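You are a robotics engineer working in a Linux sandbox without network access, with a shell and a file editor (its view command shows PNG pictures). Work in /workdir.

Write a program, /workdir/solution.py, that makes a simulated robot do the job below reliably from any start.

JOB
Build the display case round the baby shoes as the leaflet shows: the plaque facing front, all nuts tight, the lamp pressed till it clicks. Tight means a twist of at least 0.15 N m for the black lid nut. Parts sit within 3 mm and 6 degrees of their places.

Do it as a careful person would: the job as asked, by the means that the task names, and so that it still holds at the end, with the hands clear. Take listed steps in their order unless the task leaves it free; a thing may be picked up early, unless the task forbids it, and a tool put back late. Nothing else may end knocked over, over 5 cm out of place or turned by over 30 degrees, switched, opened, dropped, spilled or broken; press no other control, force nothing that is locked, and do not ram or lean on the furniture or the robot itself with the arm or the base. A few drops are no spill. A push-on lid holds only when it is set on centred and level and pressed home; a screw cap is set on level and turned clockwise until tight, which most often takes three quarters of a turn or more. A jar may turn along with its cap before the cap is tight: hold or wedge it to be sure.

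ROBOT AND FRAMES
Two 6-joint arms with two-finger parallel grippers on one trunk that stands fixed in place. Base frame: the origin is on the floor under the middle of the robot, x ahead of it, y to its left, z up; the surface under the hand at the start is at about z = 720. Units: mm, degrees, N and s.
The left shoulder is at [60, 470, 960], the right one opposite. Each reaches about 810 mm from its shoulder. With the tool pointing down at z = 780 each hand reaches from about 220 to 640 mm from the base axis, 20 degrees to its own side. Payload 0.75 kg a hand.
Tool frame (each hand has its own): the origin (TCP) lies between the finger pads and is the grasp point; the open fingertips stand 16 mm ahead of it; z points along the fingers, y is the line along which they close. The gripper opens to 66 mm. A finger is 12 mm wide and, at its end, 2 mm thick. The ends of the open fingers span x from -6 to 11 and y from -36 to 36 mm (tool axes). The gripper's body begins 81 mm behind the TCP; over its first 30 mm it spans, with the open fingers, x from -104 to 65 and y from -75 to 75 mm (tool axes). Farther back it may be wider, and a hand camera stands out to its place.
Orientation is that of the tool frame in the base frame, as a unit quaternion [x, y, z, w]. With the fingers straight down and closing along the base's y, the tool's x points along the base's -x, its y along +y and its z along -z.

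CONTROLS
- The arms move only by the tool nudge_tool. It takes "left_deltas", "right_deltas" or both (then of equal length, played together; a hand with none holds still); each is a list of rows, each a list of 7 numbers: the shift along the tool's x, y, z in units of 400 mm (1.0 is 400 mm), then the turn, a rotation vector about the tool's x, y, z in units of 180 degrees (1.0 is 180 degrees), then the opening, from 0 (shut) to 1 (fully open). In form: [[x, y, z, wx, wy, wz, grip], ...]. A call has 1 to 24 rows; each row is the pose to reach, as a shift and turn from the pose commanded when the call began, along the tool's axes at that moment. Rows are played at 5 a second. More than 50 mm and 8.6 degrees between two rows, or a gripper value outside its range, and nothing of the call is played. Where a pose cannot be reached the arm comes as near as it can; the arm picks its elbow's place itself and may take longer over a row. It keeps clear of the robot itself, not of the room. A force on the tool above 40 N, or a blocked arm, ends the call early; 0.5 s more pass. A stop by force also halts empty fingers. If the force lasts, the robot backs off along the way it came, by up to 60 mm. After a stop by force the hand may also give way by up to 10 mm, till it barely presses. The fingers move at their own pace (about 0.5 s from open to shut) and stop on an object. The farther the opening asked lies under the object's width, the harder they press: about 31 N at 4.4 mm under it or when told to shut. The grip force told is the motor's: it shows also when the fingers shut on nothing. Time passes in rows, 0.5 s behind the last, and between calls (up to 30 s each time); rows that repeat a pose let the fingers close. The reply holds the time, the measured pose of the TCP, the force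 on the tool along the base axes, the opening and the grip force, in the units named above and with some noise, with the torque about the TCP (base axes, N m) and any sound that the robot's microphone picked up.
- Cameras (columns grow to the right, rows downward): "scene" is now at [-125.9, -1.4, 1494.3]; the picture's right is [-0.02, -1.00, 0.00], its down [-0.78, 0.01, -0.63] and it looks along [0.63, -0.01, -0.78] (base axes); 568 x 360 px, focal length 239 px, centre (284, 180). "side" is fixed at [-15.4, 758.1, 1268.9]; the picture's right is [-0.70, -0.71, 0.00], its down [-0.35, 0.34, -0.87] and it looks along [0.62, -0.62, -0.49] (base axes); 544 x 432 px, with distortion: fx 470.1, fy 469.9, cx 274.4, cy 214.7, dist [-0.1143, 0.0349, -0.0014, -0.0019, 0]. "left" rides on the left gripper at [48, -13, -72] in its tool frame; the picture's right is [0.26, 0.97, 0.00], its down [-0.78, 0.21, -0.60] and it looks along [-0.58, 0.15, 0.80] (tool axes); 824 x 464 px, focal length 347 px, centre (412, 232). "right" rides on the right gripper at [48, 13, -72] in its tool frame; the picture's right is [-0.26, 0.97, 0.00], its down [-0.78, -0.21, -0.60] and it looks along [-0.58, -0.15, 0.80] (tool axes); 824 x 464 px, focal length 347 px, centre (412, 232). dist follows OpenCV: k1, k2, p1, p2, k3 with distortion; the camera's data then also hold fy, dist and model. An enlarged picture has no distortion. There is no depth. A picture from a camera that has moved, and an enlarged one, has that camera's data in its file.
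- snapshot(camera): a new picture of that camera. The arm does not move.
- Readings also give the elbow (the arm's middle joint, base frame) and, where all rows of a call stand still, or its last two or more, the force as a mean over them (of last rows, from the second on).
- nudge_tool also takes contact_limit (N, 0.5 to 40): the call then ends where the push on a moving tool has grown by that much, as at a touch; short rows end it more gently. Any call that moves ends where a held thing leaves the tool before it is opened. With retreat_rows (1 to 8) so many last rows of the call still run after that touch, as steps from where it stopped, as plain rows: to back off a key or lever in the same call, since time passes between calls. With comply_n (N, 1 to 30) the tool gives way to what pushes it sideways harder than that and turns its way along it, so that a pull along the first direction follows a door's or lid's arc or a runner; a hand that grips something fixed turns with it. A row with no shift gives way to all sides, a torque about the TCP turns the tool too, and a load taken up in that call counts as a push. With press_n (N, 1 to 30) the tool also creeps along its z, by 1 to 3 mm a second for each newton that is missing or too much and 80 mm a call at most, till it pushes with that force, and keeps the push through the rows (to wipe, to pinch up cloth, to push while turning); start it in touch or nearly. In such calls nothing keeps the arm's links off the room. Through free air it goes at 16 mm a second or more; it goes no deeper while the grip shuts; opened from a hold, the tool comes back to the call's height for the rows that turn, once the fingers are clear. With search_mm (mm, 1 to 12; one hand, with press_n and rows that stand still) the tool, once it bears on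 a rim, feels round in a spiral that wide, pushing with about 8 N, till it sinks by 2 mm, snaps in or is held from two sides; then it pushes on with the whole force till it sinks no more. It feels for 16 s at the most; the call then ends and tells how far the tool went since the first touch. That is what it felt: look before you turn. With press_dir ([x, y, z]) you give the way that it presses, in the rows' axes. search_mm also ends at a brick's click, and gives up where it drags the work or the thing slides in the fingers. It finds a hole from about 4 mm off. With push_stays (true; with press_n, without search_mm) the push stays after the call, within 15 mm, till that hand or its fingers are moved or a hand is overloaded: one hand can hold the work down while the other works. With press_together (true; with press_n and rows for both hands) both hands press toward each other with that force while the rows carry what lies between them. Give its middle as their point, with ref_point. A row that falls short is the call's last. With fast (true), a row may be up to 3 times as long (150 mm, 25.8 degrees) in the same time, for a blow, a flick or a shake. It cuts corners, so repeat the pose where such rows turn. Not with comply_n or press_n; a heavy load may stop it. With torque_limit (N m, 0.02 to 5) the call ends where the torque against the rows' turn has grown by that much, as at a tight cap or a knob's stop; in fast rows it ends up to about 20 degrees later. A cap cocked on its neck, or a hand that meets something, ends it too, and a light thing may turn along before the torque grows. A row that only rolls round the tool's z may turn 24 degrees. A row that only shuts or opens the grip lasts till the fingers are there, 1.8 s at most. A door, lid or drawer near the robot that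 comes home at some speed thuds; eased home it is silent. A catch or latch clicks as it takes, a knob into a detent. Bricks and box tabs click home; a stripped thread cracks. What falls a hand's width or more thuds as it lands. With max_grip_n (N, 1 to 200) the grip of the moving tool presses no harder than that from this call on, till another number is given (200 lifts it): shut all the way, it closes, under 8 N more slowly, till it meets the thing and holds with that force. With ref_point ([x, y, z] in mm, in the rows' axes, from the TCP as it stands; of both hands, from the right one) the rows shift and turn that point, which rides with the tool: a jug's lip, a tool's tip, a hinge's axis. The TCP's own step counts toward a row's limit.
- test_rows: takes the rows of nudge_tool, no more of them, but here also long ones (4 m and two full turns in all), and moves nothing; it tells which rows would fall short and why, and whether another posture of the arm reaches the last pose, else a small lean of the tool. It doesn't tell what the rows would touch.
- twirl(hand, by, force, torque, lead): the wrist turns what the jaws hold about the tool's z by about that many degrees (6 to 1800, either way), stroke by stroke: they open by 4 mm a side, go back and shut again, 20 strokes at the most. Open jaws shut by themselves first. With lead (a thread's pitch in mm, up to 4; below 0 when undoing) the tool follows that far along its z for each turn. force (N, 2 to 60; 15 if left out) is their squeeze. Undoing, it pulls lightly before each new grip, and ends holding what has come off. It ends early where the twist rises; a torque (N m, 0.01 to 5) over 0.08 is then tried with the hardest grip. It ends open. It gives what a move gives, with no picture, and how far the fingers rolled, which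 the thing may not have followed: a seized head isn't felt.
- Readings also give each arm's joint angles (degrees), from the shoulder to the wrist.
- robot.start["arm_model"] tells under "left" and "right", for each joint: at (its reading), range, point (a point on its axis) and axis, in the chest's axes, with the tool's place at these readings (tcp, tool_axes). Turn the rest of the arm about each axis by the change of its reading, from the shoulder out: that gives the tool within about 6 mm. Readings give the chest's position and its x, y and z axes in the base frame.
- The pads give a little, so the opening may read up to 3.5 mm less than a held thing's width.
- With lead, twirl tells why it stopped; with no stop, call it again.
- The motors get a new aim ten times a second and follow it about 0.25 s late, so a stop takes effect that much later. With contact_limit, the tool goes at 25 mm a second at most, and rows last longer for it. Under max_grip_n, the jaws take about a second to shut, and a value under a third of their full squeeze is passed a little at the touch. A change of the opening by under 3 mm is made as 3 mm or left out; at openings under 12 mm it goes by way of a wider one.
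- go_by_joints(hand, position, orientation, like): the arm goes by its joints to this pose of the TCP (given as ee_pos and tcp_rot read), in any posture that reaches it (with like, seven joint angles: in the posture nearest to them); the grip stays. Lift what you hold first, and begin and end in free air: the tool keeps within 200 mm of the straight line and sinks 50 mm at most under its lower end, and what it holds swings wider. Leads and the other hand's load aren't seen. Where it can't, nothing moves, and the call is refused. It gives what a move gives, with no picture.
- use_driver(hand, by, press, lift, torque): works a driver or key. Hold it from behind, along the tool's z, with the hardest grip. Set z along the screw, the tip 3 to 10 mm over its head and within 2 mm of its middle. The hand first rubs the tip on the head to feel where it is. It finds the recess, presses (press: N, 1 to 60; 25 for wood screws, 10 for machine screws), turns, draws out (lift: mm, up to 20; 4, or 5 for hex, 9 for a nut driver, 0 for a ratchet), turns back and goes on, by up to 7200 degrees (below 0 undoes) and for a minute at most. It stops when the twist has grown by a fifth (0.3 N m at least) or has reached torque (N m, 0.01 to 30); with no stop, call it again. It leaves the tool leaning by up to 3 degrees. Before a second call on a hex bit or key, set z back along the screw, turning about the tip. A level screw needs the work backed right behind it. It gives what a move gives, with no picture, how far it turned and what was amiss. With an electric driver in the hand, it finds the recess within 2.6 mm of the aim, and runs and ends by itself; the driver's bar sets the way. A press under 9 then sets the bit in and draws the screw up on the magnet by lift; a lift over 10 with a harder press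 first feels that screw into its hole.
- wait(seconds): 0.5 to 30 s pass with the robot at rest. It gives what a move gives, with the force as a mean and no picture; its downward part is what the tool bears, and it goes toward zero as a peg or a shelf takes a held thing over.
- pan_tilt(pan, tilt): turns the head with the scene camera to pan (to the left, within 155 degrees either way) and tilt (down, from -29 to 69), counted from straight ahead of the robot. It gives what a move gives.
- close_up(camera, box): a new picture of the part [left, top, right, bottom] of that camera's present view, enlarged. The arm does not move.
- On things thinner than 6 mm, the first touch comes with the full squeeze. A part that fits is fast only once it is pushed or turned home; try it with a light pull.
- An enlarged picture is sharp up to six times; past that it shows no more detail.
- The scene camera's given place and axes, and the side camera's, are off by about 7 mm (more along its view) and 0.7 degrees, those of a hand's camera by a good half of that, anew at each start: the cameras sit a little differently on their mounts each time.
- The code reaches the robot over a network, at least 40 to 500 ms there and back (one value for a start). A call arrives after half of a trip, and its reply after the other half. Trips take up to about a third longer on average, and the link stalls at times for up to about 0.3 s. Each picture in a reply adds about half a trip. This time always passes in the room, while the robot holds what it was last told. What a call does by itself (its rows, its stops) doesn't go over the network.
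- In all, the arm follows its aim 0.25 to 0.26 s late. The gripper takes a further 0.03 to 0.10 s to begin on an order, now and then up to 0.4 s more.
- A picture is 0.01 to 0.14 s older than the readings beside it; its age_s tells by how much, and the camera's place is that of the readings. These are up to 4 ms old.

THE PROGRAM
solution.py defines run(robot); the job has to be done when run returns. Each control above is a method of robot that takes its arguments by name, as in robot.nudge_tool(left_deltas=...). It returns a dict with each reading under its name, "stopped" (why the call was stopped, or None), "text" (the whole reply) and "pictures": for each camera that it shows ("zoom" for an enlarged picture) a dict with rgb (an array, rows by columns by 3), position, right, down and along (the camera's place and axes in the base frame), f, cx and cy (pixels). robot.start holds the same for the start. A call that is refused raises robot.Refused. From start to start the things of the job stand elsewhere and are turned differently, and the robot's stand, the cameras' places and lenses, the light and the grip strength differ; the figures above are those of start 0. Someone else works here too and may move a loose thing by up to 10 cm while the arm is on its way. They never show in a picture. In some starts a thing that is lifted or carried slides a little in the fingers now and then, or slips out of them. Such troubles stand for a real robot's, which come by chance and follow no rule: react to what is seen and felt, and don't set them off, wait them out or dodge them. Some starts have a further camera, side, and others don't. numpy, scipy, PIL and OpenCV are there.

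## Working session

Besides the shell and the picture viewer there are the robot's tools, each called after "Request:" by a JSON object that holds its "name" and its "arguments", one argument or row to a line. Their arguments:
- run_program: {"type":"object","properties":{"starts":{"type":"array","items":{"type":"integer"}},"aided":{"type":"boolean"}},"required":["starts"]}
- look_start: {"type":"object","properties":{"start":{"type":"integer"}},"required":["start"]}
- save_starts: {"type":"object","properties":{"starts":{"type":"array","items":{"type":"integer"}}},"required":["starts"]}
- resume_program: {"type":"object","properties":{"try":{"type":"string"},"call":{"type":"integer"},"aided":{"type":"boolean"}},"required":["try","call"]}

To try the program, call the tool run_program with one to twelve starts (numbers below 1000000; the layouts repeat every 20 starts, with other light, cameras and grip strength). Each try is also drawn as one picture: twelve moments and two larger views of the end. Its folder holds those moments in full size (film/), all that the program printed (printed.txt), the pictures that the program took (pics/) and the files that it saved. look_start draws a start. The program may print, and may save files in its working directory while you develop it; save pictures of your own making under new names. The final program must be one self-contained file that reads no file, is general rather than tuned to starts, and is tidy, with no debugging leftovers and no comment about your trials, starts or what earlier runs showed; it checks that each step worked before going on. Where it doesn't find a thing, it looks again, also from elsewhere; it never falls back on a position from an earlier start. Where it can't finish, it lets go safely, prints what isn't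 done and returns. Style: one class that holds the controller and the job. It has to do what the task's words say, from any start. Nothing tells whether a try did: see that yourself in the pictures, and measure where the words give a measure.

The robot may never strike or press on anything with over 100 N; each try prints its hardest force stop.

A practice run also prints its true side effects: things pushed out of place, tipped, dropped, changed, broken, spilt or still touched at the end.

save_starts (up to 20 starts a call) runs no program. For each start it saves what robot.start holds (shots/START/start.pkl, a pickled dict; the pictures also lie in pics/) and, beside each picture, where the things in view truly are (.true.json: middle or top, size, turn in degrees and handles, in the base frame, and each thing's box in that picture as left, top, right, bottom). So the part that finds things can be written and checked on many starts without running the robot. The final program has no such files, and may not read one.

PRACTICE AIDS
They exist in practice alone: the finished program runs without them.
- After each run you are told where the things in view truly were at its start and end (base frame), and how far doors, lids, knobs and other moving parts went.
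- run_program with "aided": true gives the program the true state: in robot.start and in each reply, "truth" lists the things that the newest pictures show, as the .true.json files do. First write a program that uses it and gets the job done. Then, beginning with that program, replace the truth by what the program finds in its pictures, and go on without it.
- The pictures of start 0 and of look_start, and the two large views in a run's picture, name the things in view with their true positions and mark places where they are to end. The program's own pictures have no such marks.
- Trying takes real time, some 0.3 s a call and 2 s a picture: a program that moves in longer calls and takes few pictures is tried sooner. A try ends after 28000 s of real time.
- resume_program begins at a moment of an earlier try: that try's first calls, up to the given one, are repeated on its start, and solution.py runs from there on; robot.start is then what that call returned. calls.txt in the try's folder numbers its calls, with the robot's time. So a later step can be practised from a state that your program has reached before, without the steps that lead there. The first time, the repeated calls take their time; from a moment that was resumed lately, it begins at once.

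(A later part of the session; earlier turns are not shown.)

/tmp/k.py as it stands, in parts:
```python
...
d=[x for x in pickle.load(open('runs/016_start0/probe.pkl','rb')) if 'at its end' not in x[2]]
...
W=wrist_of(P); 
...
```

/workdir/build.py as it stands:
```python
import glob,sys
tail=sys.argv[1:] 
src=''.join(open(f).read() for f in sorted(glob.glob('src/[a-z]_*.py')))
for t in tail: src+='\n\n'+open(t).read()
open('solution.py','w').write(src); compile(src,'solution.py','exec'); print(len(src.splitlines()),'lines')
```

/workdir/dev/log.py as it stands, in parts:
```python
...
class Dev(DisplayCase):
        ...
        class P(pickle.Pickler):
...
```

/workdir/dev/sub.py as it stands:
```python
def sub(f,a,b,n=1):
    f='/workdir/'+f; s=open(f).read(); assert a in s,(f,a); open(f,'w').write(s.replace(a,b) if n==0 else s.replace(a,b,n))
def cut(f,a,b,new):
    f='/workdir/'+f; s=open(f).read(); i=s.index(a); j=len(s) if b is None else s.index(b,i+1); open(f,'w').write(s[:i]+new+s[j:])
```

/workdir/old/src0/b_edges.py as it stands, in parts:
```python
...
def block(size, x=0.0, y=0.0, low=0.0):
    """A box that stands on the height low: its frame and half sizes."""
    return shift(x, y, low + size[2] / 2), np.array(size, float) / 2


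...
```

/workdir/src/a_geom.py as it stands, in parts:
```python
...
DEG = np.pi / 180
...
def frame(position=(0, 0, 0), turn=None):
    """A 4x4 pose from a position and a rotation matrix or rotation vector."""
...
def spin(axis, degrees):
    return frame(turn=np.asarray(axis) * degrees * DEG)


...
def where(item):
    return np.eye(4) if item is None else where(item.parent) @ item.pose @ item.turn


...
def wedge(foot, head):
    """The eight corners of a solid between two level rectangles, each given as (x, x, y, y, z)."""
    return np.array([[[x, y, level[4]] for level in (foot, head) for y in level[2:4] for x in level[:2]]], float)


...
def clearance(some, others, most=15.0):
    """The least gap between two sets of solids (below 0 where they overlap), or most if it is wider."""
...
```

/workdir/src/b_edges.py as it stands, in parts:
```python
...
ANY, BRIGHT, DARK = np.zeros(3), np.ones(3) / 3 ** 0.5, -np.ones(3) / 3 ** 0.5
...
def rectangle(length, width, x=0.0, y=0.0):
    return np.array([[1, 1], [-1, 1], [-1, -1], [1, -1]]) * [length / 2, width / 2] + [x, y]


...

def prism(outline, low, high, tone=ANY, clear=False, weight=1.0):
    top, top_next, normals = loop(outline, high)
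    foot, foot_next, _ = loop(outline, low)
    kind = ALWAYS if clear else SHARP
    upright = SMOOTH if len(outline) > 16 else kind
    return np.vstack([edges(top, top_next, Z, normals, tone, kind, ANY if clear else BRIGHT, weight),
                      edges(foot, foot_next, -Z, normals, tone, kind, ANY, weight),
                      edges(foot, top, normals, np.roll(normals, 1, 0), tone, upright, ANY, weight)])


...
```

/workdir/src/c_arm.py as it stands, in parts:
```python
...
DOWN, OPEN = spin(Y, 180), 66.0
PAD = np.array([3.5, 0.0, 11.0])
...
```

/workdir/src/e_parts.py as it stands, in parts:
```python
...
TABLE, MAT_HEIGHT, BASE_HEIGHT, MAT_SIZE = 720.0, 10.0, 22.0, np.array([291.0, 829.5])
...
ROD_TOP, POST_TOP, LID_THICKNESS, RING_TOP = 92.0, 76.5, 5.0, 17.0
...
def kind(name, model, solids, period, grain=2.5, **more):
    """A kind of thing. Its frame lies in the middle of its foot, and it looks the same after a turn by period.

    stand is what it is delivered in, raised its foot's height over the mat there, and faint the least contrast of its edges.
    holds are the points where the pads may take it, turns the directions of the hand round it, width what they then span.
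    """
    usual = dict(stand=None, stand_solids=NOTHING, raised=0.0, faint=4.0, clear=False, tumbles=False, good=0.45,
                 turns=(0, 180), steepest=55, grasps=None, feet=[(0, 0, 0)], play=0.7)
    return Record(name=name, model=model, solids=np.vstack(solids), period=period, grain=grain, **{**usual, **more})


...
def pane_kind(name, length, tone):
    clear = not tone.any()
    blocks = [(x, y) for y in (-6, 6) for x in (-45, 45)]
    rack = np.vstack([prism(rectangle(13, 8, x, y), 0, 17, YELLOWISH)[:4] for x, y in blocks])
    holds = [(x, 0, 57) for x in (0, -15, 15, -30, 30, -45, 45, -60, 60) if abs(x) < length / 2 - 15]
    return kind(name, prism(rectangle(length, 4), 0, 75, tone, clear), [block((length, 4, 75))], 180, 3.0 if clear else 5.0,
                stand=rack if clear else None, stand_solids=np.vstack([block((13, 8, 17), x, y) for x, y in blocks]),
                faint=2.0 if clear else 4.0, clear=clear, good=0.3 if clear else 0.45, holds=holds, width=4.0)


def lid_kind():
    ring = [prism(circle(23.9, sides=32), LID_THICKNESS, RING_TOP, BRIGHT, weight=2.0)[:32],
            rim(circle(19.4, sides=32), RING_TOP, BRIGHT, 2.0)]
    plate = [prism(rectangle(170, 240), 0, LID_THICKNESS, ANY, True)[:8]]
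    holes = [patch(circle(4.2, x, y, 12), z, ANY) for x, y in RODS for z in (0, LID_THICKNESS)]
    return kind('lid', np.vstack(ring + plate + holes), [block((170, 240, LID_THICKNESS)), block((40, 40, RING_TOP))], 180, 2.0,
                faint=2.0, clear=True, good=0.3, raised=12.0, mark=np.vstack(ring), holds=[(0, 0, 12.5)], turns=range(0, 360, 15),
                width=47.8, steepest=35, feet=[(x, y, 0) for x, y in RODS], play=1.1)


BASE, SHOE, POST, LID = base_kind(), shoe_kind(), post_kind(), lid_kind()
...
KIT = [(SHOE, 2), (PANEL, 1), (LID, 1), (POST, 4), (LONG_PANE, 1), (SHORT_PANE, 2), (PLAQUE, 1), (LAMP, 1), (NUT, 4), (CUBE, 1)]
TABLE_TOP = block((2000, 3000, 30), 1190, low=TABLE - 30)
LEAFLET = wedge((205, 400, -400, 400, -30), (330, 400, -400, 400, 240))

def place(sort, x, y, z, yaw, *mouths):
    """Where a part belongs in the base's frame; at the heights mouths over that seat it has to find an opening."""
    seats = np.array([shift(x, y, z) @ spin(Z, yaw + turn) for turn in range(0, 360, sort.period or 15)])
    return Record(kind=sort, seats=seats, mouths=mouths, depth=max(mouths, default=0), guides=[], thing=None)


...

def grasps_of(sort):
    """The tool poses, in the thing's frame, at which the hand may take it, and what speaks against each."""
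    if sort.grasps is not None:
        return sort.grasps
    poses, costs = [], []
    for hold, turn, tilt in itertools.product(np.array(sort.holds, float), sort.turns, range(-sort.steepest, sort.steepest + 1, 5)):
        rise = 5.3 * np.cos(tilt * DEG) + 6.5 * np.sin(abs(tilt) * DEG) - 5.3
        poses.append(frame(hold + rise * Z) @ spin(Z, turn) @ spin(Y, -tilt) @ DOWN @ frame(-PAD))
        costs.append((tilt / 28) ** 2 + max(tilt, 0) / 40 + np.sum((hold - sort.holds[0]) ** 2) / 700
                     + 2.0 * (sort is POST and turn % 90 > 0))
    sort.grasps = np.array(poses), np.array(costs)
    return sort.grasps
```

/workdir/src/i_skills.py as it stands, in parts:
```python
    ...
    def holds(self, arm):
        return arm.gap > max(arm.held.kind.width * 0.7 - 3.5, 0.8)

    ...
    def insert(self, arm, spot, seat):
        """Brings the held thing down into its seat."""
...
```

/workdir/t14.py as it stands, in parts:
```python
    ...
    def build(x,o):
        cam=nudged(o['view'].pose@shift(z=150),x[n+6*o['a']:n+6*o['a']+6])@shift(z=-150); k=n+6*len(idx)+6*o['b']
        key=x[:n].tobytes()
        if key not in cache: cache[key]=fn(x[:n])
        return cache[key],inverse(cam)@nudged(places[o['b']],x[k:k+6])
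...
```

```bash
cd /workdir && sed -i '/^res=\[\]/,$d' /tmp/k.py && cat >> /tmp/k.py <<'E'
res=[]
for x0 in range(150,201,10):
  for z1 in range(780,851,15):
    for z0 in (500,740,770):
        B=wedge((-100,x0,-600,600,z0),(-100,x0,-600,600,z1))
        c=np.array([clearance(s,B,80) for s in S])
        th=np.sort(c); err=[((c<=t)&ok).sum()+((c>t)&~ok).sum() for t in th]; k=np.argmin(err)
        res.append((int(err[k]),x0,z0,z1,round(th[k]),np.sort(c[~ok])[-6:],np.sort(c[ok])[:4]))
for r in sorted(res,key=lambda r:r[0])[:8]: print(r)
_,x0,z0,z1,*_=min(res,key=lambda r:r[0]); B=wedge((-100,x0,-600,600,z0),(-100,x0,-600,600,z1)); c=np.array([clearance(s,B,80) for s in S])
for i in np.argsort(-np.where(ok,-99,c))[:8]: print(round(c[i]),P[i][:3,3],W[i],Q[i],d[i][2][30:150])
E
python3 /tmp/k.py
```

```text
Counter({'6': 100, '4': 1})
(11, 160, 500, 825, 11, array([12., 14., 15., 15., 16., 49.]), array([5., 8., 8., 9.]))
(11, 160, 740, 825, 11, array([12., 14., 15., 15., 16., 49.]), array([5., 8., 8., 9.]))
(11, 160, 770, 825, 11, array([12., 14., 15., 15., 16., 49.]), array([5., 8., 8., 9.]))
(12, 150, 500, 825, 17, array([22., 23., 24., 24., 26., 58.]), array([ 8., 15., 16., 17.]))
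(12, 150, 740, 825, 17, array([22., 23., 24., 24., 26., 58.]), array([ 8., 15., 16., 17.]))
(12, 150, 770, 825, 17, array([22., 23., 24., 24., 26., 58.]), array([ 8., 15., 16., 17.]))
(13, 180, 500, 840, -9, array([-7., -5., -5., -4., -2., 24.]), array([-17., -13., -12., -11.]))
(13, 180, 740, 840, -9, array([-7., -5., -5., -4., -2., 24.]), array([-17., -13., -12., -11.]))
49 [ 306. -232.  805.] [ 207. -301.  964.] [  49.   11.  148. -150.   17. -147.] ow 1 (row 1: the arm can't take that pose from this posture; short by 31.0 mm and 7.0 degrees; another posture of the ar
16 [ 233. -248.  788.] [ 240. -261.  987.] [ 49.  11. 137.   7.  31. 132.] ow 1 (row 1: the arm would meet the robot's body; short by 6.0 mm and 2.0 degrees; no clear posture reaches the last pos
15 [211.  45. 849.] [ 188.   60. 1047.] [76. 45. 60. -8. 77.  4.] ow 1 (row 1: the arm would meet the robot's body; short by 5.0 mm and 2.0 degrees; no clear posture reaches the last pos
15 [251. -87. 830.] [ 200. -220.  971.] [ 61.  16. 135. 159.  16. 161.] ow 1 (row 1: the arm can't take that pose from this posture; short by 23.0 mm and 22.0 degrees; another posture of the a
14 [ 196. -241.  829.] [ 183. -374.  978.] [ 38.  -1. 161. 111.  31. -80.] ow 1 (row 1: the arm would meet the robot's body; short by 7.0 mm and 1.0 degrees; no clear posture reaches the last pos
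12 [ 220. -135.  768.] [ 236. -121.  967.] [ 63.  29. 111.   3.  46. -94.] ow 1 (row 1: the arm would meet the robot's body; short by 14.0 mm and 12.0 degrees; no clear posture reaches the last p
11 [189.  -2. 855.] [ 179.  -21. 1053.] [ 75.  29.  88.  -2.  56. -67.] ow 1 (row 1: the arm would meet the robot's body; short by 4.0 mm and 3.0 degrees; no clear posture reaches the last pos
11 [ 253. -146.  752.] [ 223. -293.  884.] [ 47.  32. 142. 146.  44. -90.] ow 1 (row 1: the arm would meet the robot's body; short by 4.0 mm and 1.0 degrees; another posture of the arm reaches th
```

```bash
cd /workdir && for s in 165 170 174 178; do echo == $s; grep -n "PLAN nut\|strokes\|CALL.*stopped [a-z]*[^N]" runs/015_start$s/log.txt | grep -v "stopped None" | cut -c1-260 | head -30; done; echo; awk '/strokes/{c++} c==1' runs/015_start178/log.txt | grep "stroke\|regrip" | cut -c1-150 | head -20
```

```text
== 165
543:[510 t704] PLAN nut [  70.  -105.    81.5] left tilt -40.0 hold [ 0.   0.  10.4] cost 4.75  
561:[534 t744] strokes -10 10
656:[627 t864] PLAN nut [ 70.  105.   81.5] left tilt 0.0 hold [0.  0.  7.5] cost 2.06  
664:[632 t876] PLAN nut [ -70.  -105.    81.5] left tilt -20.0 hold [0.  0.  9.4] cost 2.82  
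683:[656 t910] strokes -10 15
781:[751 t1043] PLAN nut [-70.  105.   81.5] left tilt 0.0 hold [0.  0.  7.5] cost 2.07  
810:[778 t1081] strokes -120 0
887:[853 t1260]    CALL nudge_tool {'torque_limit': 0.3} stopped stopped in row 8 (left hand): the torque grew by the amount asked; the commanded pose is now the measured one left joints allow a turn about the tool's z of: [180.0, -170.0] | stopped in row 8 (l
== 170
598:[517 t564] PLAN nut [  70.  -105.    81.5] left tilt -25.0 hold [0.  0.  9.8] cost 3.26  
620:[540 t594] strokes -10 10
720:[637 t689] PLAN nut [ 70.  105.   81.5] left tilt 0.0 hold [0.  0.  7.5] cost 2.15  
753:[664 t817]    CALL twirl {'hand': 'left', 'by': 360, 'force': 15, 'torque': 0.25, 'lead': 1.0} stopped the arm has no room for the strokes fingers rolled: 3.0 | strokes: 3 | stopped: the arm has no room for the strokes
769:[673 t823] PLAN nut [ -70.  -105.    81.5] left tilt -10.0 hold [0.  0.  8.5] cost 2.31  
773:[680 t836] PLAN nut [-70.  105.   81.5] left tilt -5.0 hold [0. 0. 8.] cost 2.12  
== 174
571:[496 t576] PLAN nut [ -70.  -105.    81.5] right tilt 25.0 hold [0.  0.  9.8] cost 4.33  
593:[522 t620] strokes -120 0
687:[609 t831] PLAN nut [-70.  105.   81.5] left tilt -5.0 hold [0. 0. 8.] cost 1.97  
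722:[637 t1041]    CALL twirl {'hand': 'left', 'by': 360, 'force': 15, 'torque': 0.25, 'lead': 1.0} stopped the force on the tool changed by as much as was asked; the commanded pose is now the measured one stopped: the force on the tool changed by as much as w
== 178
505:[470 t568] PLAN nut [  70.  -105.    81.5] left tilt -30.0 hold [ 0.  0. 10.] cost 3.67  
525:[496 t603] strokes -5 20
613:[583 t705] PLAN nut [ 70.  105.   81.5] left tilt 0.0 hold [0.  0.  7.5] cost 2.04  
638:[607 t780]    CALL twirl {'hand': 'left', 'by': 360, 'force': 15, 'torque': 0.25, 'lead': 1.0} stopped the arm has no room for the strokes fingers rolled: 315.0 | strokes: 6 | stopped: the arm has no room for the strokes
656:[616 t786] PLAN nut [ -70.  -105.    81.5] left tilt -10.0 hold [0.  0.  8.5] cost 2.37  
690:[641 t817] strokes -45 25

[496 t603] strokes -5 20
[501 t608]   regrip 20.8
[502 t610]   stroke 1 12.5 [ 0.2 -0.5  0.5  0.2  0.1  0.1] [6.4, -10.4, -2.2] [0.06, -0.11, 0.09]
[503 t611]   stroke 1 25.0 [ 0.1 -0.6  0.4  0.3 -0.2 -0.1] [4.0, -7.3, 0.1] [0.13, 0.07, 0.11]
[506 t614]   regrip 20.8
[507 t616]   stroke 2 37.5 [ 1.3 -0.4 -0.2  0.2  0.2 -0. ] [8.1, -12.9, -1.2] [0.14, -0.04, 0.09]
[508 t617]   stroke 2 50.0 [ 1.2 -0.4  0.2  0.3  0.3  0.1] [2.1, -4.3, -1.0] [-0.02, -0.1, 0.02]
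[511 t621]   regrip 20.2
[512 t622]   stroke 3 62.5 [ 0.2 -0.2 -0.1  0.4 -0.1 -0.1] [7.1, -9.6, -0.6] [0.18, 0.08, 0.09]
[513 t624]   stroke 3 75.0 [-0.1 -0.4  0.1  0.2 -0.2 -0.3] [6.1, -9.1, -0.7] [0.24, 0.03, 0.06]
[518 t629]   regrip 20.8
[519 t630]   stroke 4 87.5 [ 1.3 -0.4 -1.5 -0.1  0.3 -0.1] [6.8, -10.4, 0.0] [0.11, -0.03, 0.09]
[520 t632]   stroke 4 100.0 [ 1.3 -0.5 -1.2  0.3  0.3 -0.3] [6.3, -8.9, 0.4] [0.12, 0.11, 0.06]
[523 t636]   regrip 20.8
[524 t637]   stroke 5 112.5 [-0.1 -0.6  0.2 -0.1  0.1  0. ] [7.3, -11.4, -1.4] [0.14, -0.08, 0.07]
[525 t638]   stroke 5 125.0 [-0.2 -0.5  0.4  0.3  0.2  0. ] [3.5, -5.9, -0.8] [0.04, -0.05, 0.07]
[528 t642]   regrip 20.2
[529 t643]   stroke 6 137.5 [ 0.6 -0.3  0.   0.   0.1  0.1] [7.2, -10.3, 0.0] [0.17, 0.01, 0.07]
[530 t644]   stroke 6 150.0 [ 0.4 -0.3  0.4  0.3  0.2 -0.1] [7.8, -10.9, -0.9] [0.17, -0.06, 0.11]
[535 t650]   regrip 20.5
```

```bash
cd /workdir && sed -n 805,900p runs/015_start165/log.txt | grep -v "see.*\(base\|post\)" | grep -v "CALL.*None" | cut -c1-170; sed -n 585,686p runs/015_start174/log.txt | grep -v "see.*\(base\|post\)" | grep -v "CALL.*None" | cut -c1-170; grep -m2 "CALL nudge.*None" runs/015_start165/log.txt | cut -c1-400
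```

```text
[777 t1079]      see left nut ok m0.49 n66 [-0.6 -0.1  0.8 -0.3 -0.3  0.6] sd [0.2 0.1 0.3 0.6 0.7 0.9]
[778 t1081] strokes -120 0
[779 t1084]   stroke 0 60.0 [ 0.2  0.1  0.1  0.   0.1 -0.7] [2.2, -4.3, -2.4] [-0.04, -0.03, 0.06]
[780 t1087]   stroke 0 120.0 [ 0.2  0.   0.2  0.1  0.2 -0.6] [-0.1, -1.1, 0.4] [-0.02, -0.19, 0.07]
[781 t1087]      see left nut NO m0.49 n66 [-0.5 -0.   0.9 -0.7 -4.3  1.2] sd [0.2 0.1 0.3 0.6 0.6 1.3]
[785 t1096]   regrip 20.8
[786 t1099]   stroke 1 180.0 [ 0.4 -0.1  2.   0.1  0.2 -0.5] [2.6, -4.0, 0.0] [-0.14, -0.05, 0.08]
[787 t1102]   stroke 1 240.0 [ 0.4 -0.1  2.3  0.4  0.2 -0.5] [3.5, -6.5, -0.1] [-0.05, -0.04, 0.11]
[790 t1109]   regrip 20.5
[791 t1112]   stroke 2 300.0 [ 0.2  0.2 -0.5 -0.1  0.2 -0.7] [3.0, -3.6, -0.5] [0.13, 0.0, 0.06]
[792 t1116]   stroke 2 360.0 [ 0.3  0.2 -0.3  0.3  0.  -0.3] [1.2, -1.5, -1.2] [0.03, -0.07, 0.08]
[796 t1124]   regrip 20.1
[797 t1127]   stroke 3 420.0 [ 1.3  0.3  2.6  0.2  0.7 -0.7] [3.3, -4.6, -0.9] [0.1, 0.08, 0.09]
[798 t1130]   stroke 3 480.0 [ 1.6 -0.4  2.7  0.2  0.3 -0.7] [0.7, -0.5, -5.0] [0.01, 0.13, 0.1]
[799 t1130]      see left nut ok m0.47 n67 [ 0.2 -0.3  2.4 -0.6 -3.6  1.5] sd [0.2 0.1 0.3 0.6 0.6 1.3]
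[803 t1139]   regrip 20.8
[804 t1142]   stroke 4 540.0 [ 1.3  0.3  1.5 -0.1  0.  -0.2] [3.2, -4.6, -1.3] [0.0, -0.08, 0.05]
[805 t1145]   stroke 4 600.0 [ 1.1 -0.1  1.8  0.1  0.2 -0.5] [2.3, -2.9, -1.3] [-0.05, -0.07, 0.06]
[809 t1154]   regrip 20.5
[810 t1157]   stroke 5 660.0 [-0.5  0.5 -0.  -0.  -0.3 -0.8] [4.3, -5.2, 0.0] [-0.06, 0.19, 0.12]
[811 t1160]   stroke 5 720.0 [-0.4 -0.2  0.   0.2 -0.1 -0.5] [1.9, -5.4, 1.3] [-0.04, 0.06, 0.07]
[815 t1168]   regrip 20.1
[816 t1172]   stroke 6 780.0 [ 1.6  0.3  2.7 -0.1  0.2 -0.2] [4.3, -3.3, -1.1] [0.12, -0.1, 0.07]
[817 t1174]   stroke 6 840.0 [ 1.1 -0.7  2.8  0.4  0.2 -0.1] [0.3, -1.1, -6.5] [0.0, -0.21, 0.09]
[818 t1174]      see left nut ok m0.49 n66 [-0.4  0.  -0.2  0.6 -1.6  0.6] sd [0.2 0.1 0.3 0.6 0.6 1.2]
[821 t1183]   regrip 20.8
[822 t1186]   stroke 7 900.0 [ 0.2  0.1 -0.2  0.1  0.  -0.4] [2.5, -3.5, 2.0] [0.05, 0.01, 0.08]
[823 t1189]   stroke 7 960.0 [-0.3 -0.5 -0.1  0.1 -0.2 -0.4] [2.2, -4.4, 1.0] [0.1, 0.13, 0.11]
[827 t1197]   regrip 20.5
[828 t1200]   stroke 8 1020.0 [ 0.7 -0.2  0.9  0.1  0.  -0.4] [0.9, -2.2, -1.3] [-0.05, 0.1, 0.09]
[829 t1203]   stroke 8 1080.0 [ 0.2 -0.3  1.3  0.3  0.3 -0.4] [1.8, -3.3, 2.4] [0.03, 0.01, 0.05]
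[833 t1212]   regrip 20.1
[834 t1215]   stroke 9 1140.0 [ 0.4  0.1  0.7  0.1  0.  -0.4] [2.5, -4.7, -1.0] [0.0, 0.07, 0.11]
[835 t1218]   stroke 9 1200.0 [ 0.1 -0.5  1.1  0.2  0.1 -0. ] [-0.7, -0.1, -3.2] [-0.07, -0.04, 0.07]
[836 t1218]      see left nut ok m0.54 n65 [-1.4  0.4 -2.8  0.6  0.3 -0.7] sd [0.2 0.1 0.3 0.6 0.7 1.5]
[840 t1227]   regrip 20.8
[841 t1230]   stroke 10 1260.0 [ 0.5  0.1  1.  -0.   0.3 -0.2] [3.3, -3.8, 0.3] [0.22, -0.02, 0.08]
[842 t1233]   stroke 10 1320.0 [ 0.3 -0.2  1.2  0.3  0.3 -0.6] [0.9, -1.8, 0.4] [-0.14, -0.14, 0.09]
[846 t1241]   regrip 20.5
[847 t1244]   stroke 11 1380.0 [ 0.5  0.   1.1  0.1  0.2 -0.4] [1.7, -4.6, -1.6] [-0.06, 0.2, 0.14]
[848 t1247]   stroke 11 1440.0 [ 0.2 -0.5  1.3  0.3 -0.  -0.5] [-0.4, -2.6, -2.6] [-0.04, -0.04, 0.19]
[852 t1255]   regrip 20.1
[853 t1260]    CALL nudge_tool {'torque_limit': 0.3} stopped stopped in row 8 (left hand): the torque grew by the amount asked; the commanded pose is now the measured one
[853 t1260]   stroke 12 1500.0 [ -1.    2.4  -1.   -0.2  -0.5 -25.2] [-0.3, 0.8, -0.9] [-0.01, 0.08, -0.18]
[854 t1260]      see left nut ok m0.58 n69 [-2.5  0.5 -2.7  1.3  3.4  4.3] sd [0.1 0.1 0.3 0.6 0.7 1.6]
[855 t1260]      see scene nut ok m0.75 n19 [-1.8 -2.1  3.3  0.3  0.2  0. ] sd [4.  4.4 8.9 1.2 1.1 1.7]
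[856 t1260]      see left nut ok m0.61 n69 [-0.4 -0.   1.2  0.  -1.2  3.3] sd [0.2 0.1 0.3 0.5 0.5 1.5]
[856 t1260] seated [ -1.1   0.7   1.4  -0.2  -1.9 -28.3]
[861 t1266]      see scene nut ok m0.89 n38 [-2.3 -3.2  5.3  0.5  0.6 -0. ] sd [2.4 2.3 5.1 0.9 0.9 1.8]
[513 t611]      see right nut ok m0.71 n77 [-0.1 -0.4  0.2 -0.1 -0.7  1.7] sd [0.1 0.2 0.2 0.3 0.3 0.9]
[516 t615] nut down [ 1.1  2.  11.1  0.5 -0.3  0.1] [-2.2, -2.5, 8.2]
[519 t618] nut down [ 1.9  2.1 10.9  0.6 -0.5 -0. ] [-2.7, -1.8, 11.9]
[521 t618]      see right nut ok m0.68 n77 [-0.1 -0.3  0.2 -0.1 -0.6  1.7] sd [0.1 0.2 0.2 0.3 0.3 0.9]
[522 t620] strokes -120 0
[523 t623]   stroke 0 60.0 [ 0.2  0.1  0.6  0.2  0.3 -0.3] [-3.1, -4.2, 1.2] [-0.02, -0.01, 0.07]
[524 t626]   stroke 0 120.0 [ 0.6  0.5  1.1  0.1  0.3 -0.4] [-3.5, -4.5, 0.0] [0.06, -0.01, 0.09]
[525 t626]      see right nut ok m0.59 n76 [-0.2 -0.6 -0.2 -0.7 -0.6  0.9] sd [0.1 0.2 0.2 0.5 0.4 0.9]
[529 t635]   regrip 20.1
[530 t638]   stroke 1 180.0 [ 1.3  0.2  1.2 -0.3  0.4 -0.3] [-2.1, -2.0, -0.8] [0.17, -0.01, 0.12]
[531 t641]   stroke 1 240.0 [ 0.8 -0.2  1.1 -0.5  0.3 -0.8] [-2.3, -2.3, -0.4] [0.19, -0.02, 0.11]
[534 t648]   regrip 0.0
[535 t651]   stroke 2 300.0 [ 0.4  0.2  0.9 -0.4  0.3 -0.5] [-2.2, -3.5, 1.2] [0.02, -0.05, 0.1]
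[536 t654]   stroke 2 360.0 [ 0.2  0.5  0.7 -0.2  0.3 -0.7] [-3.4, -3.5, 0.0] [0.05, -0.06, 0.14]
[539 t666]   regrip 0.0
[540 t669]   stroke 3 420.0 [ 0.3 -0.1  0.6 -0.   0.  -0.7] [-2.7, -4.4, 1.4] [0.02, -0.04, 0.14]
[541 t672]   stroke 3 480.0 [-0.1  0.5  0.9 -0.5 -0.1 -0.6] [-3.5, -4.4, 2.1] [0.04, -0.05, 0.08]
[542 t672]      see right nut ok m0.55 n57 [-0.7 -1.4 -4.   6.3 -2.1 -0.7] sd [0.1 0.2 0.3 0.7 0.7 1.3]
[546 t681]   regrip 19.9
[547 t684]   stroke 4 540.0 [ 0.3  0.2  0.7  0.1 -0.  -0.6] [-2.6, -2.7, 1.0] [0.07, 0.02, 0.13]
[548 t687]   stroke 4 600.0 [ 0.   0.1  0.7 -0.1 -0.2 -0.9] [-5.6, -3.8, 1.6] [0.01, -0.11, 0.09]
[551 t695]   regrip 19.8
[552 t698]   stroke 5 660.0 [ 0.3  0.1  0.2  0.1  0.3 -0.9] [-2.7, -2.9, 1.3] [0.11, -0.1, 0.12]
[553 t700]   stroke 5 720.0 [ 0.   0.2  0.3  0.1  0.3 -1. ] [-4.6, -4.4, 0.7] [0.01, -0.15, 0.15]
[556 t708]   regrip 0.0
[557 t711]   stroke 6 780.0 [ 0.6 -0.1  1.6  0.1 -0.  -0.8] [-1.9, -4.4, 1.2] [0.01, -0.05, 0.1]
[558 t714]   stroke 6 840.0 [ 0.2  0.5  1.4 -0.  -0.1 -0.9] [-3.9, -4.8, 2.2] [0.01, -0.08, 0.07]
[559 t714]      see right nut ok m0.52 n57 [-0.2 -0.1 -0.  -0.7  0.4  1.1] sd [0.1 0.2 0.4 0.6 0.5 1.2]
[563 t728]   regrip 0.0
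[564 t731]   stroke 7 900.0 [ 0.5 -0.3  0.6 -0.2  0.  -0.4] [-2.9, -3.7, 0.2] [-0.02, -0.02, 0.09]
[565 t734]   stroke 7 960.0 [ 0.2  0.7  0.8 -0.1  0.1 -0.6] [-3.4, -4.5, 0.9] [0.02, -0.03, 0.07]
[569 t742]   regrip 0.0
[570 t745]   stroke 8 1020.0 [ 0.2 -0.1  1.1 -0.3 -0.1 -0.8] [-2.9, -3.9, 0.6] [0.01, -0.03, 0.1]
[571 t748]   stroke 8 1080.0 [-0.2  1.1  1.4 -0.4 -0.  -0.6] [-3.8, -3.1, 0.4] [0.05, -0.05, 0.05]
[574 t756]   regrip 0.0
[575 t759]   stroke 9 1140.0 [ 0.  -0.3  1.1 -0.2  0.5 -0.7] [-3.5, -3.6, 0.0] [-0.04, -0.02, 0.1]
[576 t762]   stroke 9 1200.0 [ 0.1  0.9  0.8 -0.1 -0.1 -0.6] [-4.2, -4.1, 0.4] [0.05, -0.06, 0.12]
[577 t762]      see right nut ok m0.53 n57 [ 0.2  0.1 -0.3 -0.9 -0.1  1.5] sd [0.1 0.2 0.3 0.6 0.5 1.2]
[580 t770]   regrip 0.0
[581 t773]   stroke 10 1260.0 [ 0.3 -0.1  1.6 -0.1 -0.1 -0.7] [-3.2, -4.1, 0.8] [0.04, -0.04, 0.15]
[582 t776]   stroke 10 1320.0 [ 0.   0.7  0.7 -0.  -0.  -0.7] [-5.0, -4.7, 0.5] [0.06, -0.05, 0.11]
[585 t783]   regrip 0.0
[586 t786]   stroke 11 1380.0 [ 0.3 -0.6  1.2  0.1  0.3 -0.5] [-3.2, -3.4, 0.3] [0.02, -0.03, 0.08]
[587 t789]   stroke 11 1440.0 [-0.2  0.2  1.   0.1  0.2 -0.7] [-4.0, -5.0, -0.1] [0.05, -0.03, 0.09]
[590 t797]   regrip 0.0
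[591 t800]   stroke 12 1500.0 [ 1.  -0.8  0.9  0.   0.1 -0.7] [-2.9, -4.0, 0.8] [0.02, -0.01, 0.08]
[592 t803]   stroke 12 1560.0 [ 0.2  0.1  1.5  0.2  0.2 -0.9] [-4.7, -5.3, 1.1] [0.05, -0.02, 0.09]
[593 t803]      see right nut ok m0.54 n57 [ 0.1  0.3 -0.3  0.1 -0.5  1. ] sd [0.1 0.2 0.3 0.7 0.5 1.2]
[596 t812]   regrip 0.0
[597 t814]   stroke 13 1620.0 [ 1.1 -1.3  1.3  0.1  0.2 -0.9] [-2.9, -4.3, 0.6] [0.01, 0.01, 0.09]
[598 t817]   stroke 13 1680.0 [-0.4 -0.3  0.9  0.2  0.2 -0.9] [-3.2, -5.2, -0.3] [0.01, -0.04, 0.09]
[601 t825]   regrip 19.6
[603 t825]      see right nut ok m0.82 n80 [-0.1 -0.8 -2.7 -4.8  1.3 -4.2] sd [0.1 0.2 0.2 0.3 0.3 1.3]
[603 t825] seated [-2.2 -0.2  4.9  0.1 -0.6 -1. ]
[608 t831]      see scene nut NO m0.98 n6 [-0.   0.7 -0.5 -0.  -0.1 -0. ] sd [ 6.5  4.6 10.7  1.4  1.4  1.8]
[609 t831]      see right nut ok m0.83 n86 [ 0.1  0.4 -0.   0.  -0.3  0.3] sd [0.1 0.2 0.2 0.4 0.4 1.4]
[609 t831] released [-2.  -0.1  5.   0.1 -0.6 -0.7]
[535 t745]    CALL nudge_tool {'torque_limit': 0.3} stopped None left joints allow a turn about the tool's z of: [310.0, -30.0]
[536 t746]    CALL nudge_tool {'torque_limit': 0.3} stopped None left joints allow a turn about the tool's z of: [300.0, -40.0]
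```

```bash
cd /workdir && tail -32 runs/015_start178/log.txt | grep -v "see.*\(base\|post\)" | cut -c1-260; ls runs/015_start178/pics | tail -8; python3 - <<'E'
import cv2,glob,numpy as np
f=sorted(glob.glob('/workdir/runs/015_start178/pics/*.png'))[-6:]
ims=[cv2.imread(x) for x in f]; ims=[np.pad(i,((0,464-i.shape[0]),(0,824-i.shape[1]),(0,0))) for i in ims]
cv2.imwrite('/tmp/a.jpg',np.vstack([np.hstack(ims[i:i+2]) for i in (0,2,4)]))
E
```

```text
[753 t984] seated [ 1.  -0.   3.   0.1 -0.1  0.1]
[758 t990]      see scene lamp ok m0.77 n60 [ 3.7  5.7 -7.2  1.2 -0.7  0.2] sd [1.4 2.  2.8 0.6 0.5 1.5]
[759 t990]      see left lamp ok m0.68 n99 [-0.3 -0.4  0.4 -1.5  0.  -0.5] sd [0.2 0.1 0.2 0.3 0.4 1.1]
[759 t990] released [ 1.4 -0.3  3.6 -0.2 -0.6 -0.2]
[762 t998]      see left lamp ok m0.59 n88 [ 0.1 -0.1  0.4  0.3 -0.7 -0. ] sd [0.3 0.2 0.3 0.4 0.5 1.1]
[765 t1002] tap 3 [-1.   1.1 -0.1 -0.  -0.1  0.1] [-5.5, 6.3, 5.2] ]
chest axes: [[1.0, 0.0, 0.0001], [0.0, 1.0, 0.0], [-0.0001, 0.0, 1.0]]
head pan, tilt: [0.1, 52.0]
[766 t1003] tap 6 [-1.5  1.2  0.2  0.  -0.3  0.1] [3.0, -4.0, 14.7] ]
chest axes: [[1.0, 0.0, 0.0002], [0.0, 1.0, 0.0], [-0.0002, 0.0, 1.0]]
head pan, tilt: [0.1, 52.0]
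[767 t1004] tap 9 [-1.4  1.2  0.3 -0.1 -0.3  0.1] [1.1, -1.7, 15.6] ]
chest axes: [[1.0, 0.0, 0.0003], [0.0, 1.0, 0.0], [-0.0003, 0.0, 1.0]]
head pan, tilt: [0.1, 52.0]
[768 t1005] tap 12 [-0.7  1.   1.4 -0.1 -0.4  0.1] [-2.3, 3.2, 15.4] , 0.0, 0.0002], [0.0, 1.0, 0.0001], [-0.0002, -0.0001, 1.0]]
head pan, tilt: [0.1, 52.0]
heard: snap
[769 t1006] tap 16 [-0.8  0.9  1.4 -0.1 -0.2  0.1] [-3.1, 3.1, 19.3]  axes: [[1.0, 0.0, 0.0003], [0.0, 1.0, 0.0001], [-0.0003, -0.0001, 1.0]]
head pan, tilt: [0.1, 52.0]
[770 t1008] tap 20 [-1.   1.   1.6 -0.1 -0.2  0.1] [0.1, 1.0, 25.7] ]
chest axes: [[1.0, 0.0, 0.0004], [0.0, 1.0, 0.0], [-0.0004, 0.0, 1.0]]
head pan, tilt: [0.1, 52.0]
[771 t1009] tap 25 [-1.   1.   1.7 -0.1 -0.2  0.1] [0.9, 1.1, 29.3]  axes: [[1.0, 0.0, 0.0004], [0.0, 1.0, 0.0001], [-0.0004, -0.0001, 1.0]]
head pan, tilt: [0.1, 52.0]
[776 t1015] END cpu 46.86
815_left.json
815_left.png
826_left.json
826_left.png
827_zoom.json
827_zoom.png
830_zoom.json
830_zoom.png
```

View /tmp/a.jpg

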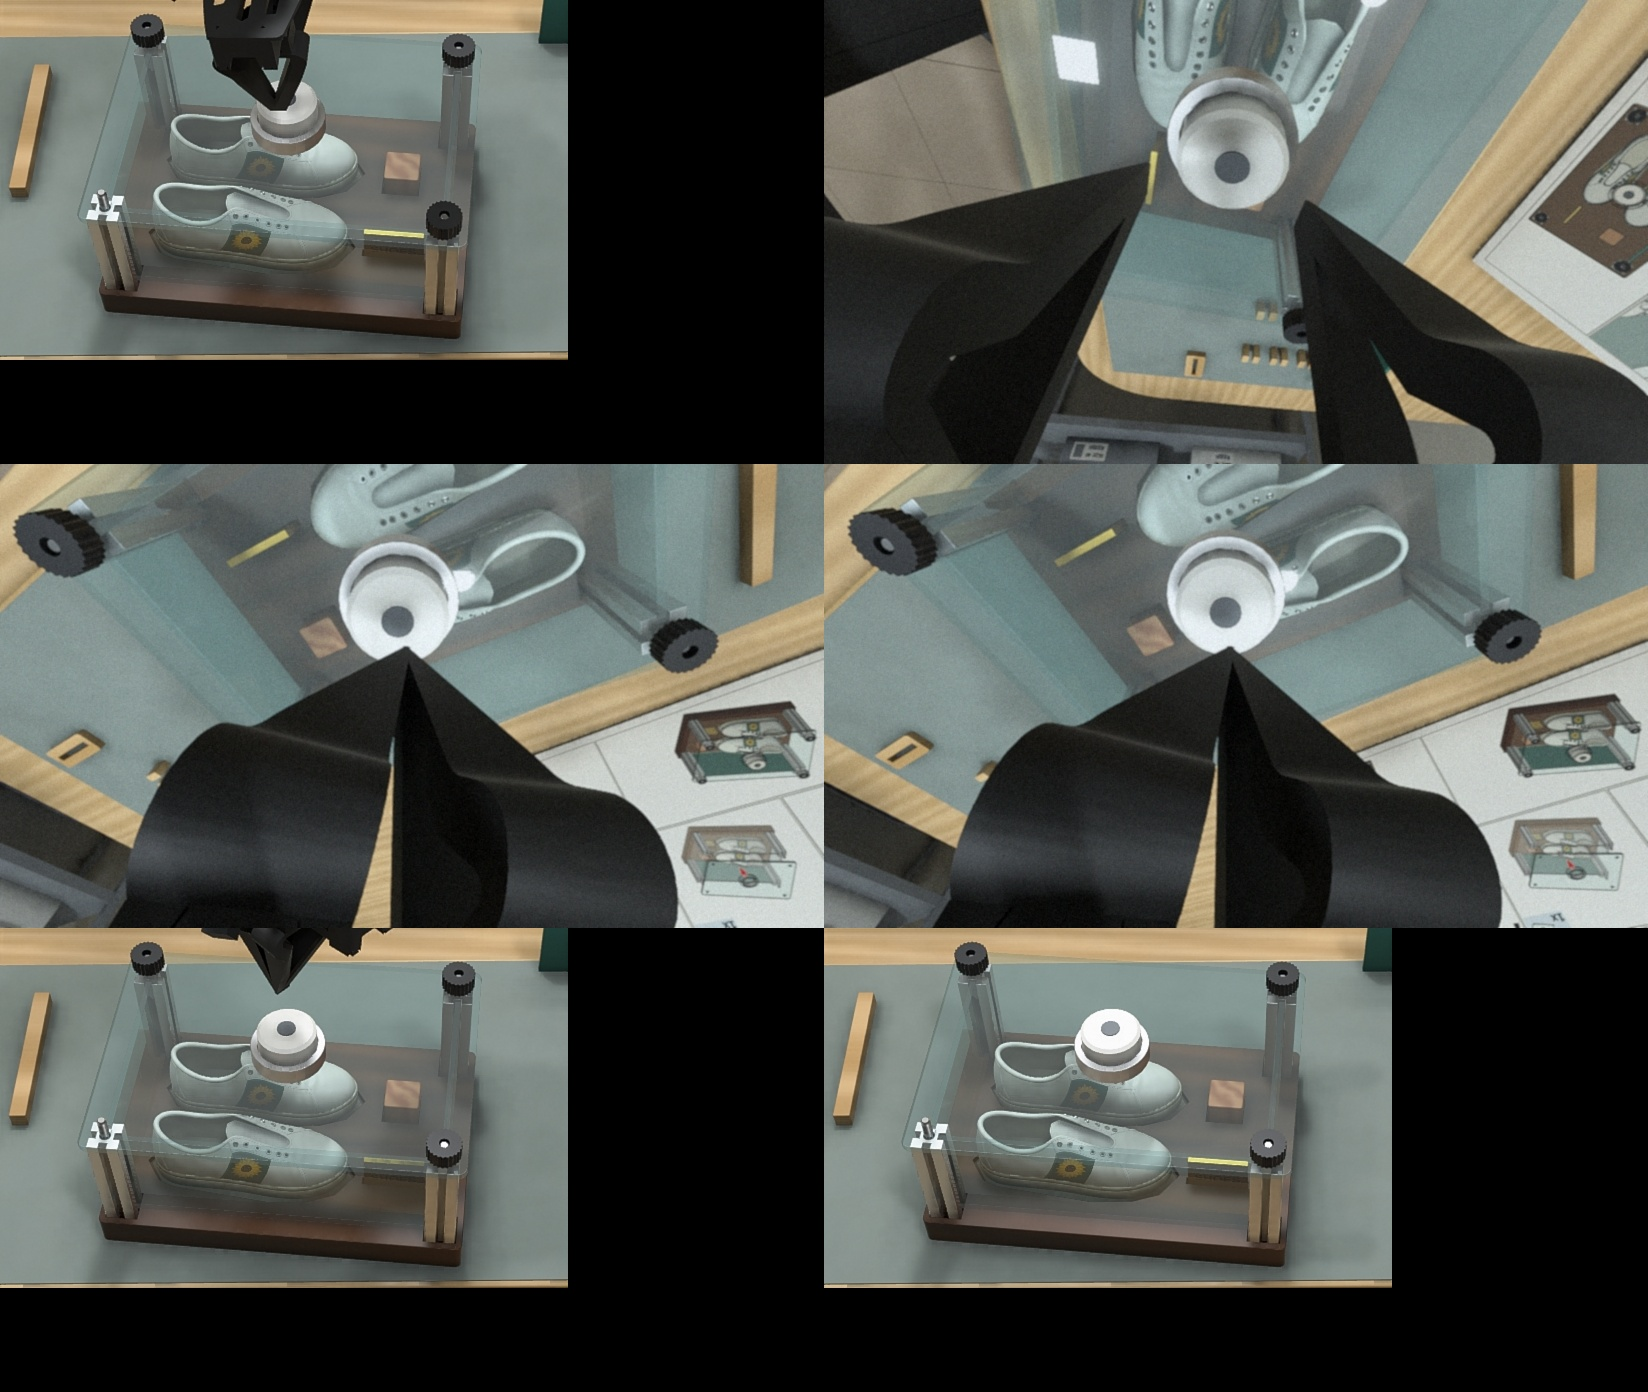

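```bash
cd /workdir
cp -r src src_old1 && python3 - <<'E'
import sys; sys.path.insert(0,'dev')
from sub import sub,cut
# ---- parts
sub('src/e_parts.py',"""    return Record(name=name, model=model, solids=np.vstack(solids), period=period, grain=grain, **{**usual, **more})""",
"""    sort = Record(name=name, model=model, solids=np.vstack(solids), period=period, grain=grain, **{**usual, **more})
    sort.height = sort.solids[..., 2].max(initial=0)
    return sort""")
sub('src/e_parts.py',"""    return kind(name, prism(rectangle(length, 4), 0, 75, tone, clear), [block""","""    return kind(name, prism(rectangle(length, 4), 0, 75, tone, clear, crease=ANY), [block""")
sub('src/b_edges.py',"def prism(outline, low, high, tone=ANY, clear=False, weight=1.0):","def prism(outline, low, high, tone=ANY, clear=False, weight=1.0, crease=BRIGHT):")
sub('src/b_edges.py',"tone, kind, ANY if clear else BRIGHT, weight)","tone, kind, crease, weight)")
sub('src/e_parts.py',"0, LID_THICKNESS, ANY, True)[:8]","0, LID_THICKNESS, ANY, True, crease=ANY)[:8]")
sub('src/e_parts.py',"""TABLE_TOP = block((2000, 3000, 30), 1190, low=TABLE - 30)
""","""TABLE_TOP, TRUNK = block((2000, 3000, 30), 1190, low=TABLE - 30), block((356, 1200, 340), low=500)
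""")
sub('src/e_parts.py',"guides=[], thing=None)","guides=[], thing=None, done=False)")
cut('src/e_parts.py','def grasps_of(sort):',None,'''def grasp_at(hold, turn, tilt):
    """The tool's pose with the pads on this point; a tilted hand holds a little higher, to keep its tips off the floor."""
    rise = 5.3 * np.cos(tilt * DEG) + 6.5 * np.sin(abs(tilt) * DEG) - 5.3
    return frame(hold + rise * Z) @ spin(Z, turn) @ spin(Y, -tilt) @ DOWN @ frame(-PAD)


def grasps_of(sort):
    """The tool poses, in the thing's frame, at which the hand may take it, and what speaks against each."""
    if sort.grasps is None:
        choices = list(itertools.product(np.array(sort.holds, float), sort.turns, range(-sort.steepest, sort.steepest + 1, 5)))
        costs = [(tilt / 28) ** 2 + max(tilt, 0) / 40 + np.sum((hold - sort.holds[0]) ** 2) / 700 + 2.0 * (sort is POST and turn % 90 > 0)
                 for hold, turn, tilt in choices]
        sort.grasps = np.array([grasp_at(*choice) for choice in choices]), np.array(costs)
    return sort.grasps
''')
E
cat > /tmp/rel.py <<'E'
import re,glob,collections,numpy as np,sys
np.set_printoptions(precision=1,suppress=True,linewidth=200)
R=collections.defaultdict(list)
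for f in sum([glob.glob(f'/workdir/runs/{r}_*/log.txt') for r in sys.argv[1:]],[]):
    for l in open(f):
        m=re.search(r'PLAN (.*?) \[',l)
        if m: k=m[1]
        m=re.search(r'\] (seated|released) \[(.*?)\]',l)
        if m: R[k,m[1]].append(np.array(m[2].split(),float))
for k,v in R.items():
    v=np.array(v); print(k,len(v),'med',np.median(v,0),'min',v.min(0),'max',v.max(0))
E
python3 /tmp/rel.py 014 015
```

```text
('shoe', 'seated') 16 med [ 0.3  0.4  1.2  0.6 -0.1 -0.1] min [-0.8 -0.5 -0.  -0.4 -0.3 -0.7] max [1.2 2.9 2.3 1.8 0.4 0.4]
('shoe', 'released') 16 med [ 0.3  0.3  1.  -0.4 -0.2 -0.1] min [-0.7 -1.   0.6 -0.5 -0.6 -0.4] max [1.9 2.1 2.2 2.  0.8 0.7]
('plaque', 'seated') 8 med [-0.1 -0.2 -0.6  0.3  0.   0. ] min [-0.5 -0.7 -1.4 -0.2 -0.3 -0.2] max [0.9 0.7 0.3 1.4 0.3 0.3]
('plaque', 'released') 8 med [ 0.   0.2 -0.3  0.2 -0.1 -0.2] min [-0.3 -0.5 -1.3 -0.2 -0.5 -0.6] max [1.4 0.7 0.5 1.  0.6 0.3]
('cube', 'seated') 8 med [ 0.8  0.5 -0.3  0.1 -0.3  0. ] min [-0.3 -0.3 -1.2 -0.2 -1.  -0.4] max [2.1 0.8 4.8 1.1 0.2 0.1]
('cube', 'released') 8 med [ 0.5  0.1 -0.9  0.3 -0.2 -0.2] min [-0.5 -0.9 -1.4 -0.5 -0.8 -0.4] max [ 0.6  0.9 -0.3  1.2  0.1  0.4]
('post', 'seated') 32 med [ 0.3  0.  -1.6  0.   0.1  0. ] min [ -1.   -0.7 -20.5  -0.3  -0.8  -0.4] max [0.8 1.  0.8 2.7 1.5 3.1]
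('post', 'released') 32 med [ 0.3  0.1 -1.5  0.   0.2  0. ] min [ -1.8  -0.7 -23.4  -0.4  -0.4  -0.4] max [1.3 1.2 0.6 0.5 1.9 2.2]
('green panel', 'seated') 6 med [ 0.6 -0.2  0.1  0.1  0.2 -0.2] min [-0.4 -5.1 -0.9 -4.8 -0.9 -0.8] max [ 1.6  2.  66.3  4.2  0.8  0.1]
('green panel', 'released') 6 med [ 0.8 -1.2 -0.1  0.1 -0.7 -0.2] min [-0.4 -4.3 -1.3 -4.8 -1.1 -0.7] max [ 0.9  1.7 66.1  1.9  0.2  0.1]
('short pane', 'seated') 16 med [ 2.   0.3 -0.9 -0.1 -1.   0. ] min [-1.7 -2.7 -2.1 -1.7 -2.9 -3.2] max [ 4.5  1.7 71.4  0.4  2.9  0.3]
('short pane', 'released') 16 med [ 2.2  0.1 -1.1 -0.1 -1.1 -0.1] min [-2.4 -2.1 -3.3 -1.8 -2.5 -7. ] max [ 5.6  2.4 70.7  2.   5.9  0.7]
('long pane', 'seated') 8 med [-0.3  0.4  0.3  0.6  0.   0.2] min [-1.1 -0.9 -0.1 -0.5 -3.3 -0.2] max [ 7.  10.4 65.5 12.6  0.3  1.1]
('long pane', 'released') 8 med [-0.3  0.   0.1  0.2 -0.2 -0.1] min [-16.2  -0.9  -0.8  -0.1  -1.   -0.7] max [ 1.4  9.6 62.3 13.2  7.4  0.2]
('lid', 'seated') 8 med [ 0.2 -0.3  0.  -0.2  0.2  0.1] min [ 0.  -1.3 -1.  -0.4 -0.2 -0.1] max [1.  0.4 0.7 0.2 0.9 0.2]
('lid', 'released') 8 med [ 0.2 -0.2 -0.5  0.   0.   0.1] min [-0.1 -0.4 -1.3 -0.3 -0.1 -0.2] max [0.6 0.4 0.2 0.1 0.3 0.4]
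('nut', 'seated') 10 med [0.4 0.1 3.5 0.  0.7 5.8] min [ -2.2  -0.9   1.   -2.3  -1.9 -28.3] max [ 1.1  0.8  5.5  0.2  2.7 25.6]
('nut', 'released') 10 med [0.1 0.1 2.6 0.1 0.3 6.9] min [ -2.   -0.5   0.9  -2.3  -1.3 -26.5] max [ 0.6  0.6  5.4  0.3  1.8 27.1]
('lamp', 'seated') 1 med [ 1.   0.   3.   0.1 -0.1  0.1] min [ 1.  -0.   3.   0.1 -0.1  0.1] max [ 1.  -0.   3.   0.1 -0.1  0.1]
('lamp', 'released') 1 med [ 1.4 -0.3  3.6 -0.2 -0.6 -0.2] min [ 1.4 -0.3  3.6 -0.2 -0.6 -0.2] max [ 1.4 -0.3  3.6 -0.2 -0.6 -0.2]
```

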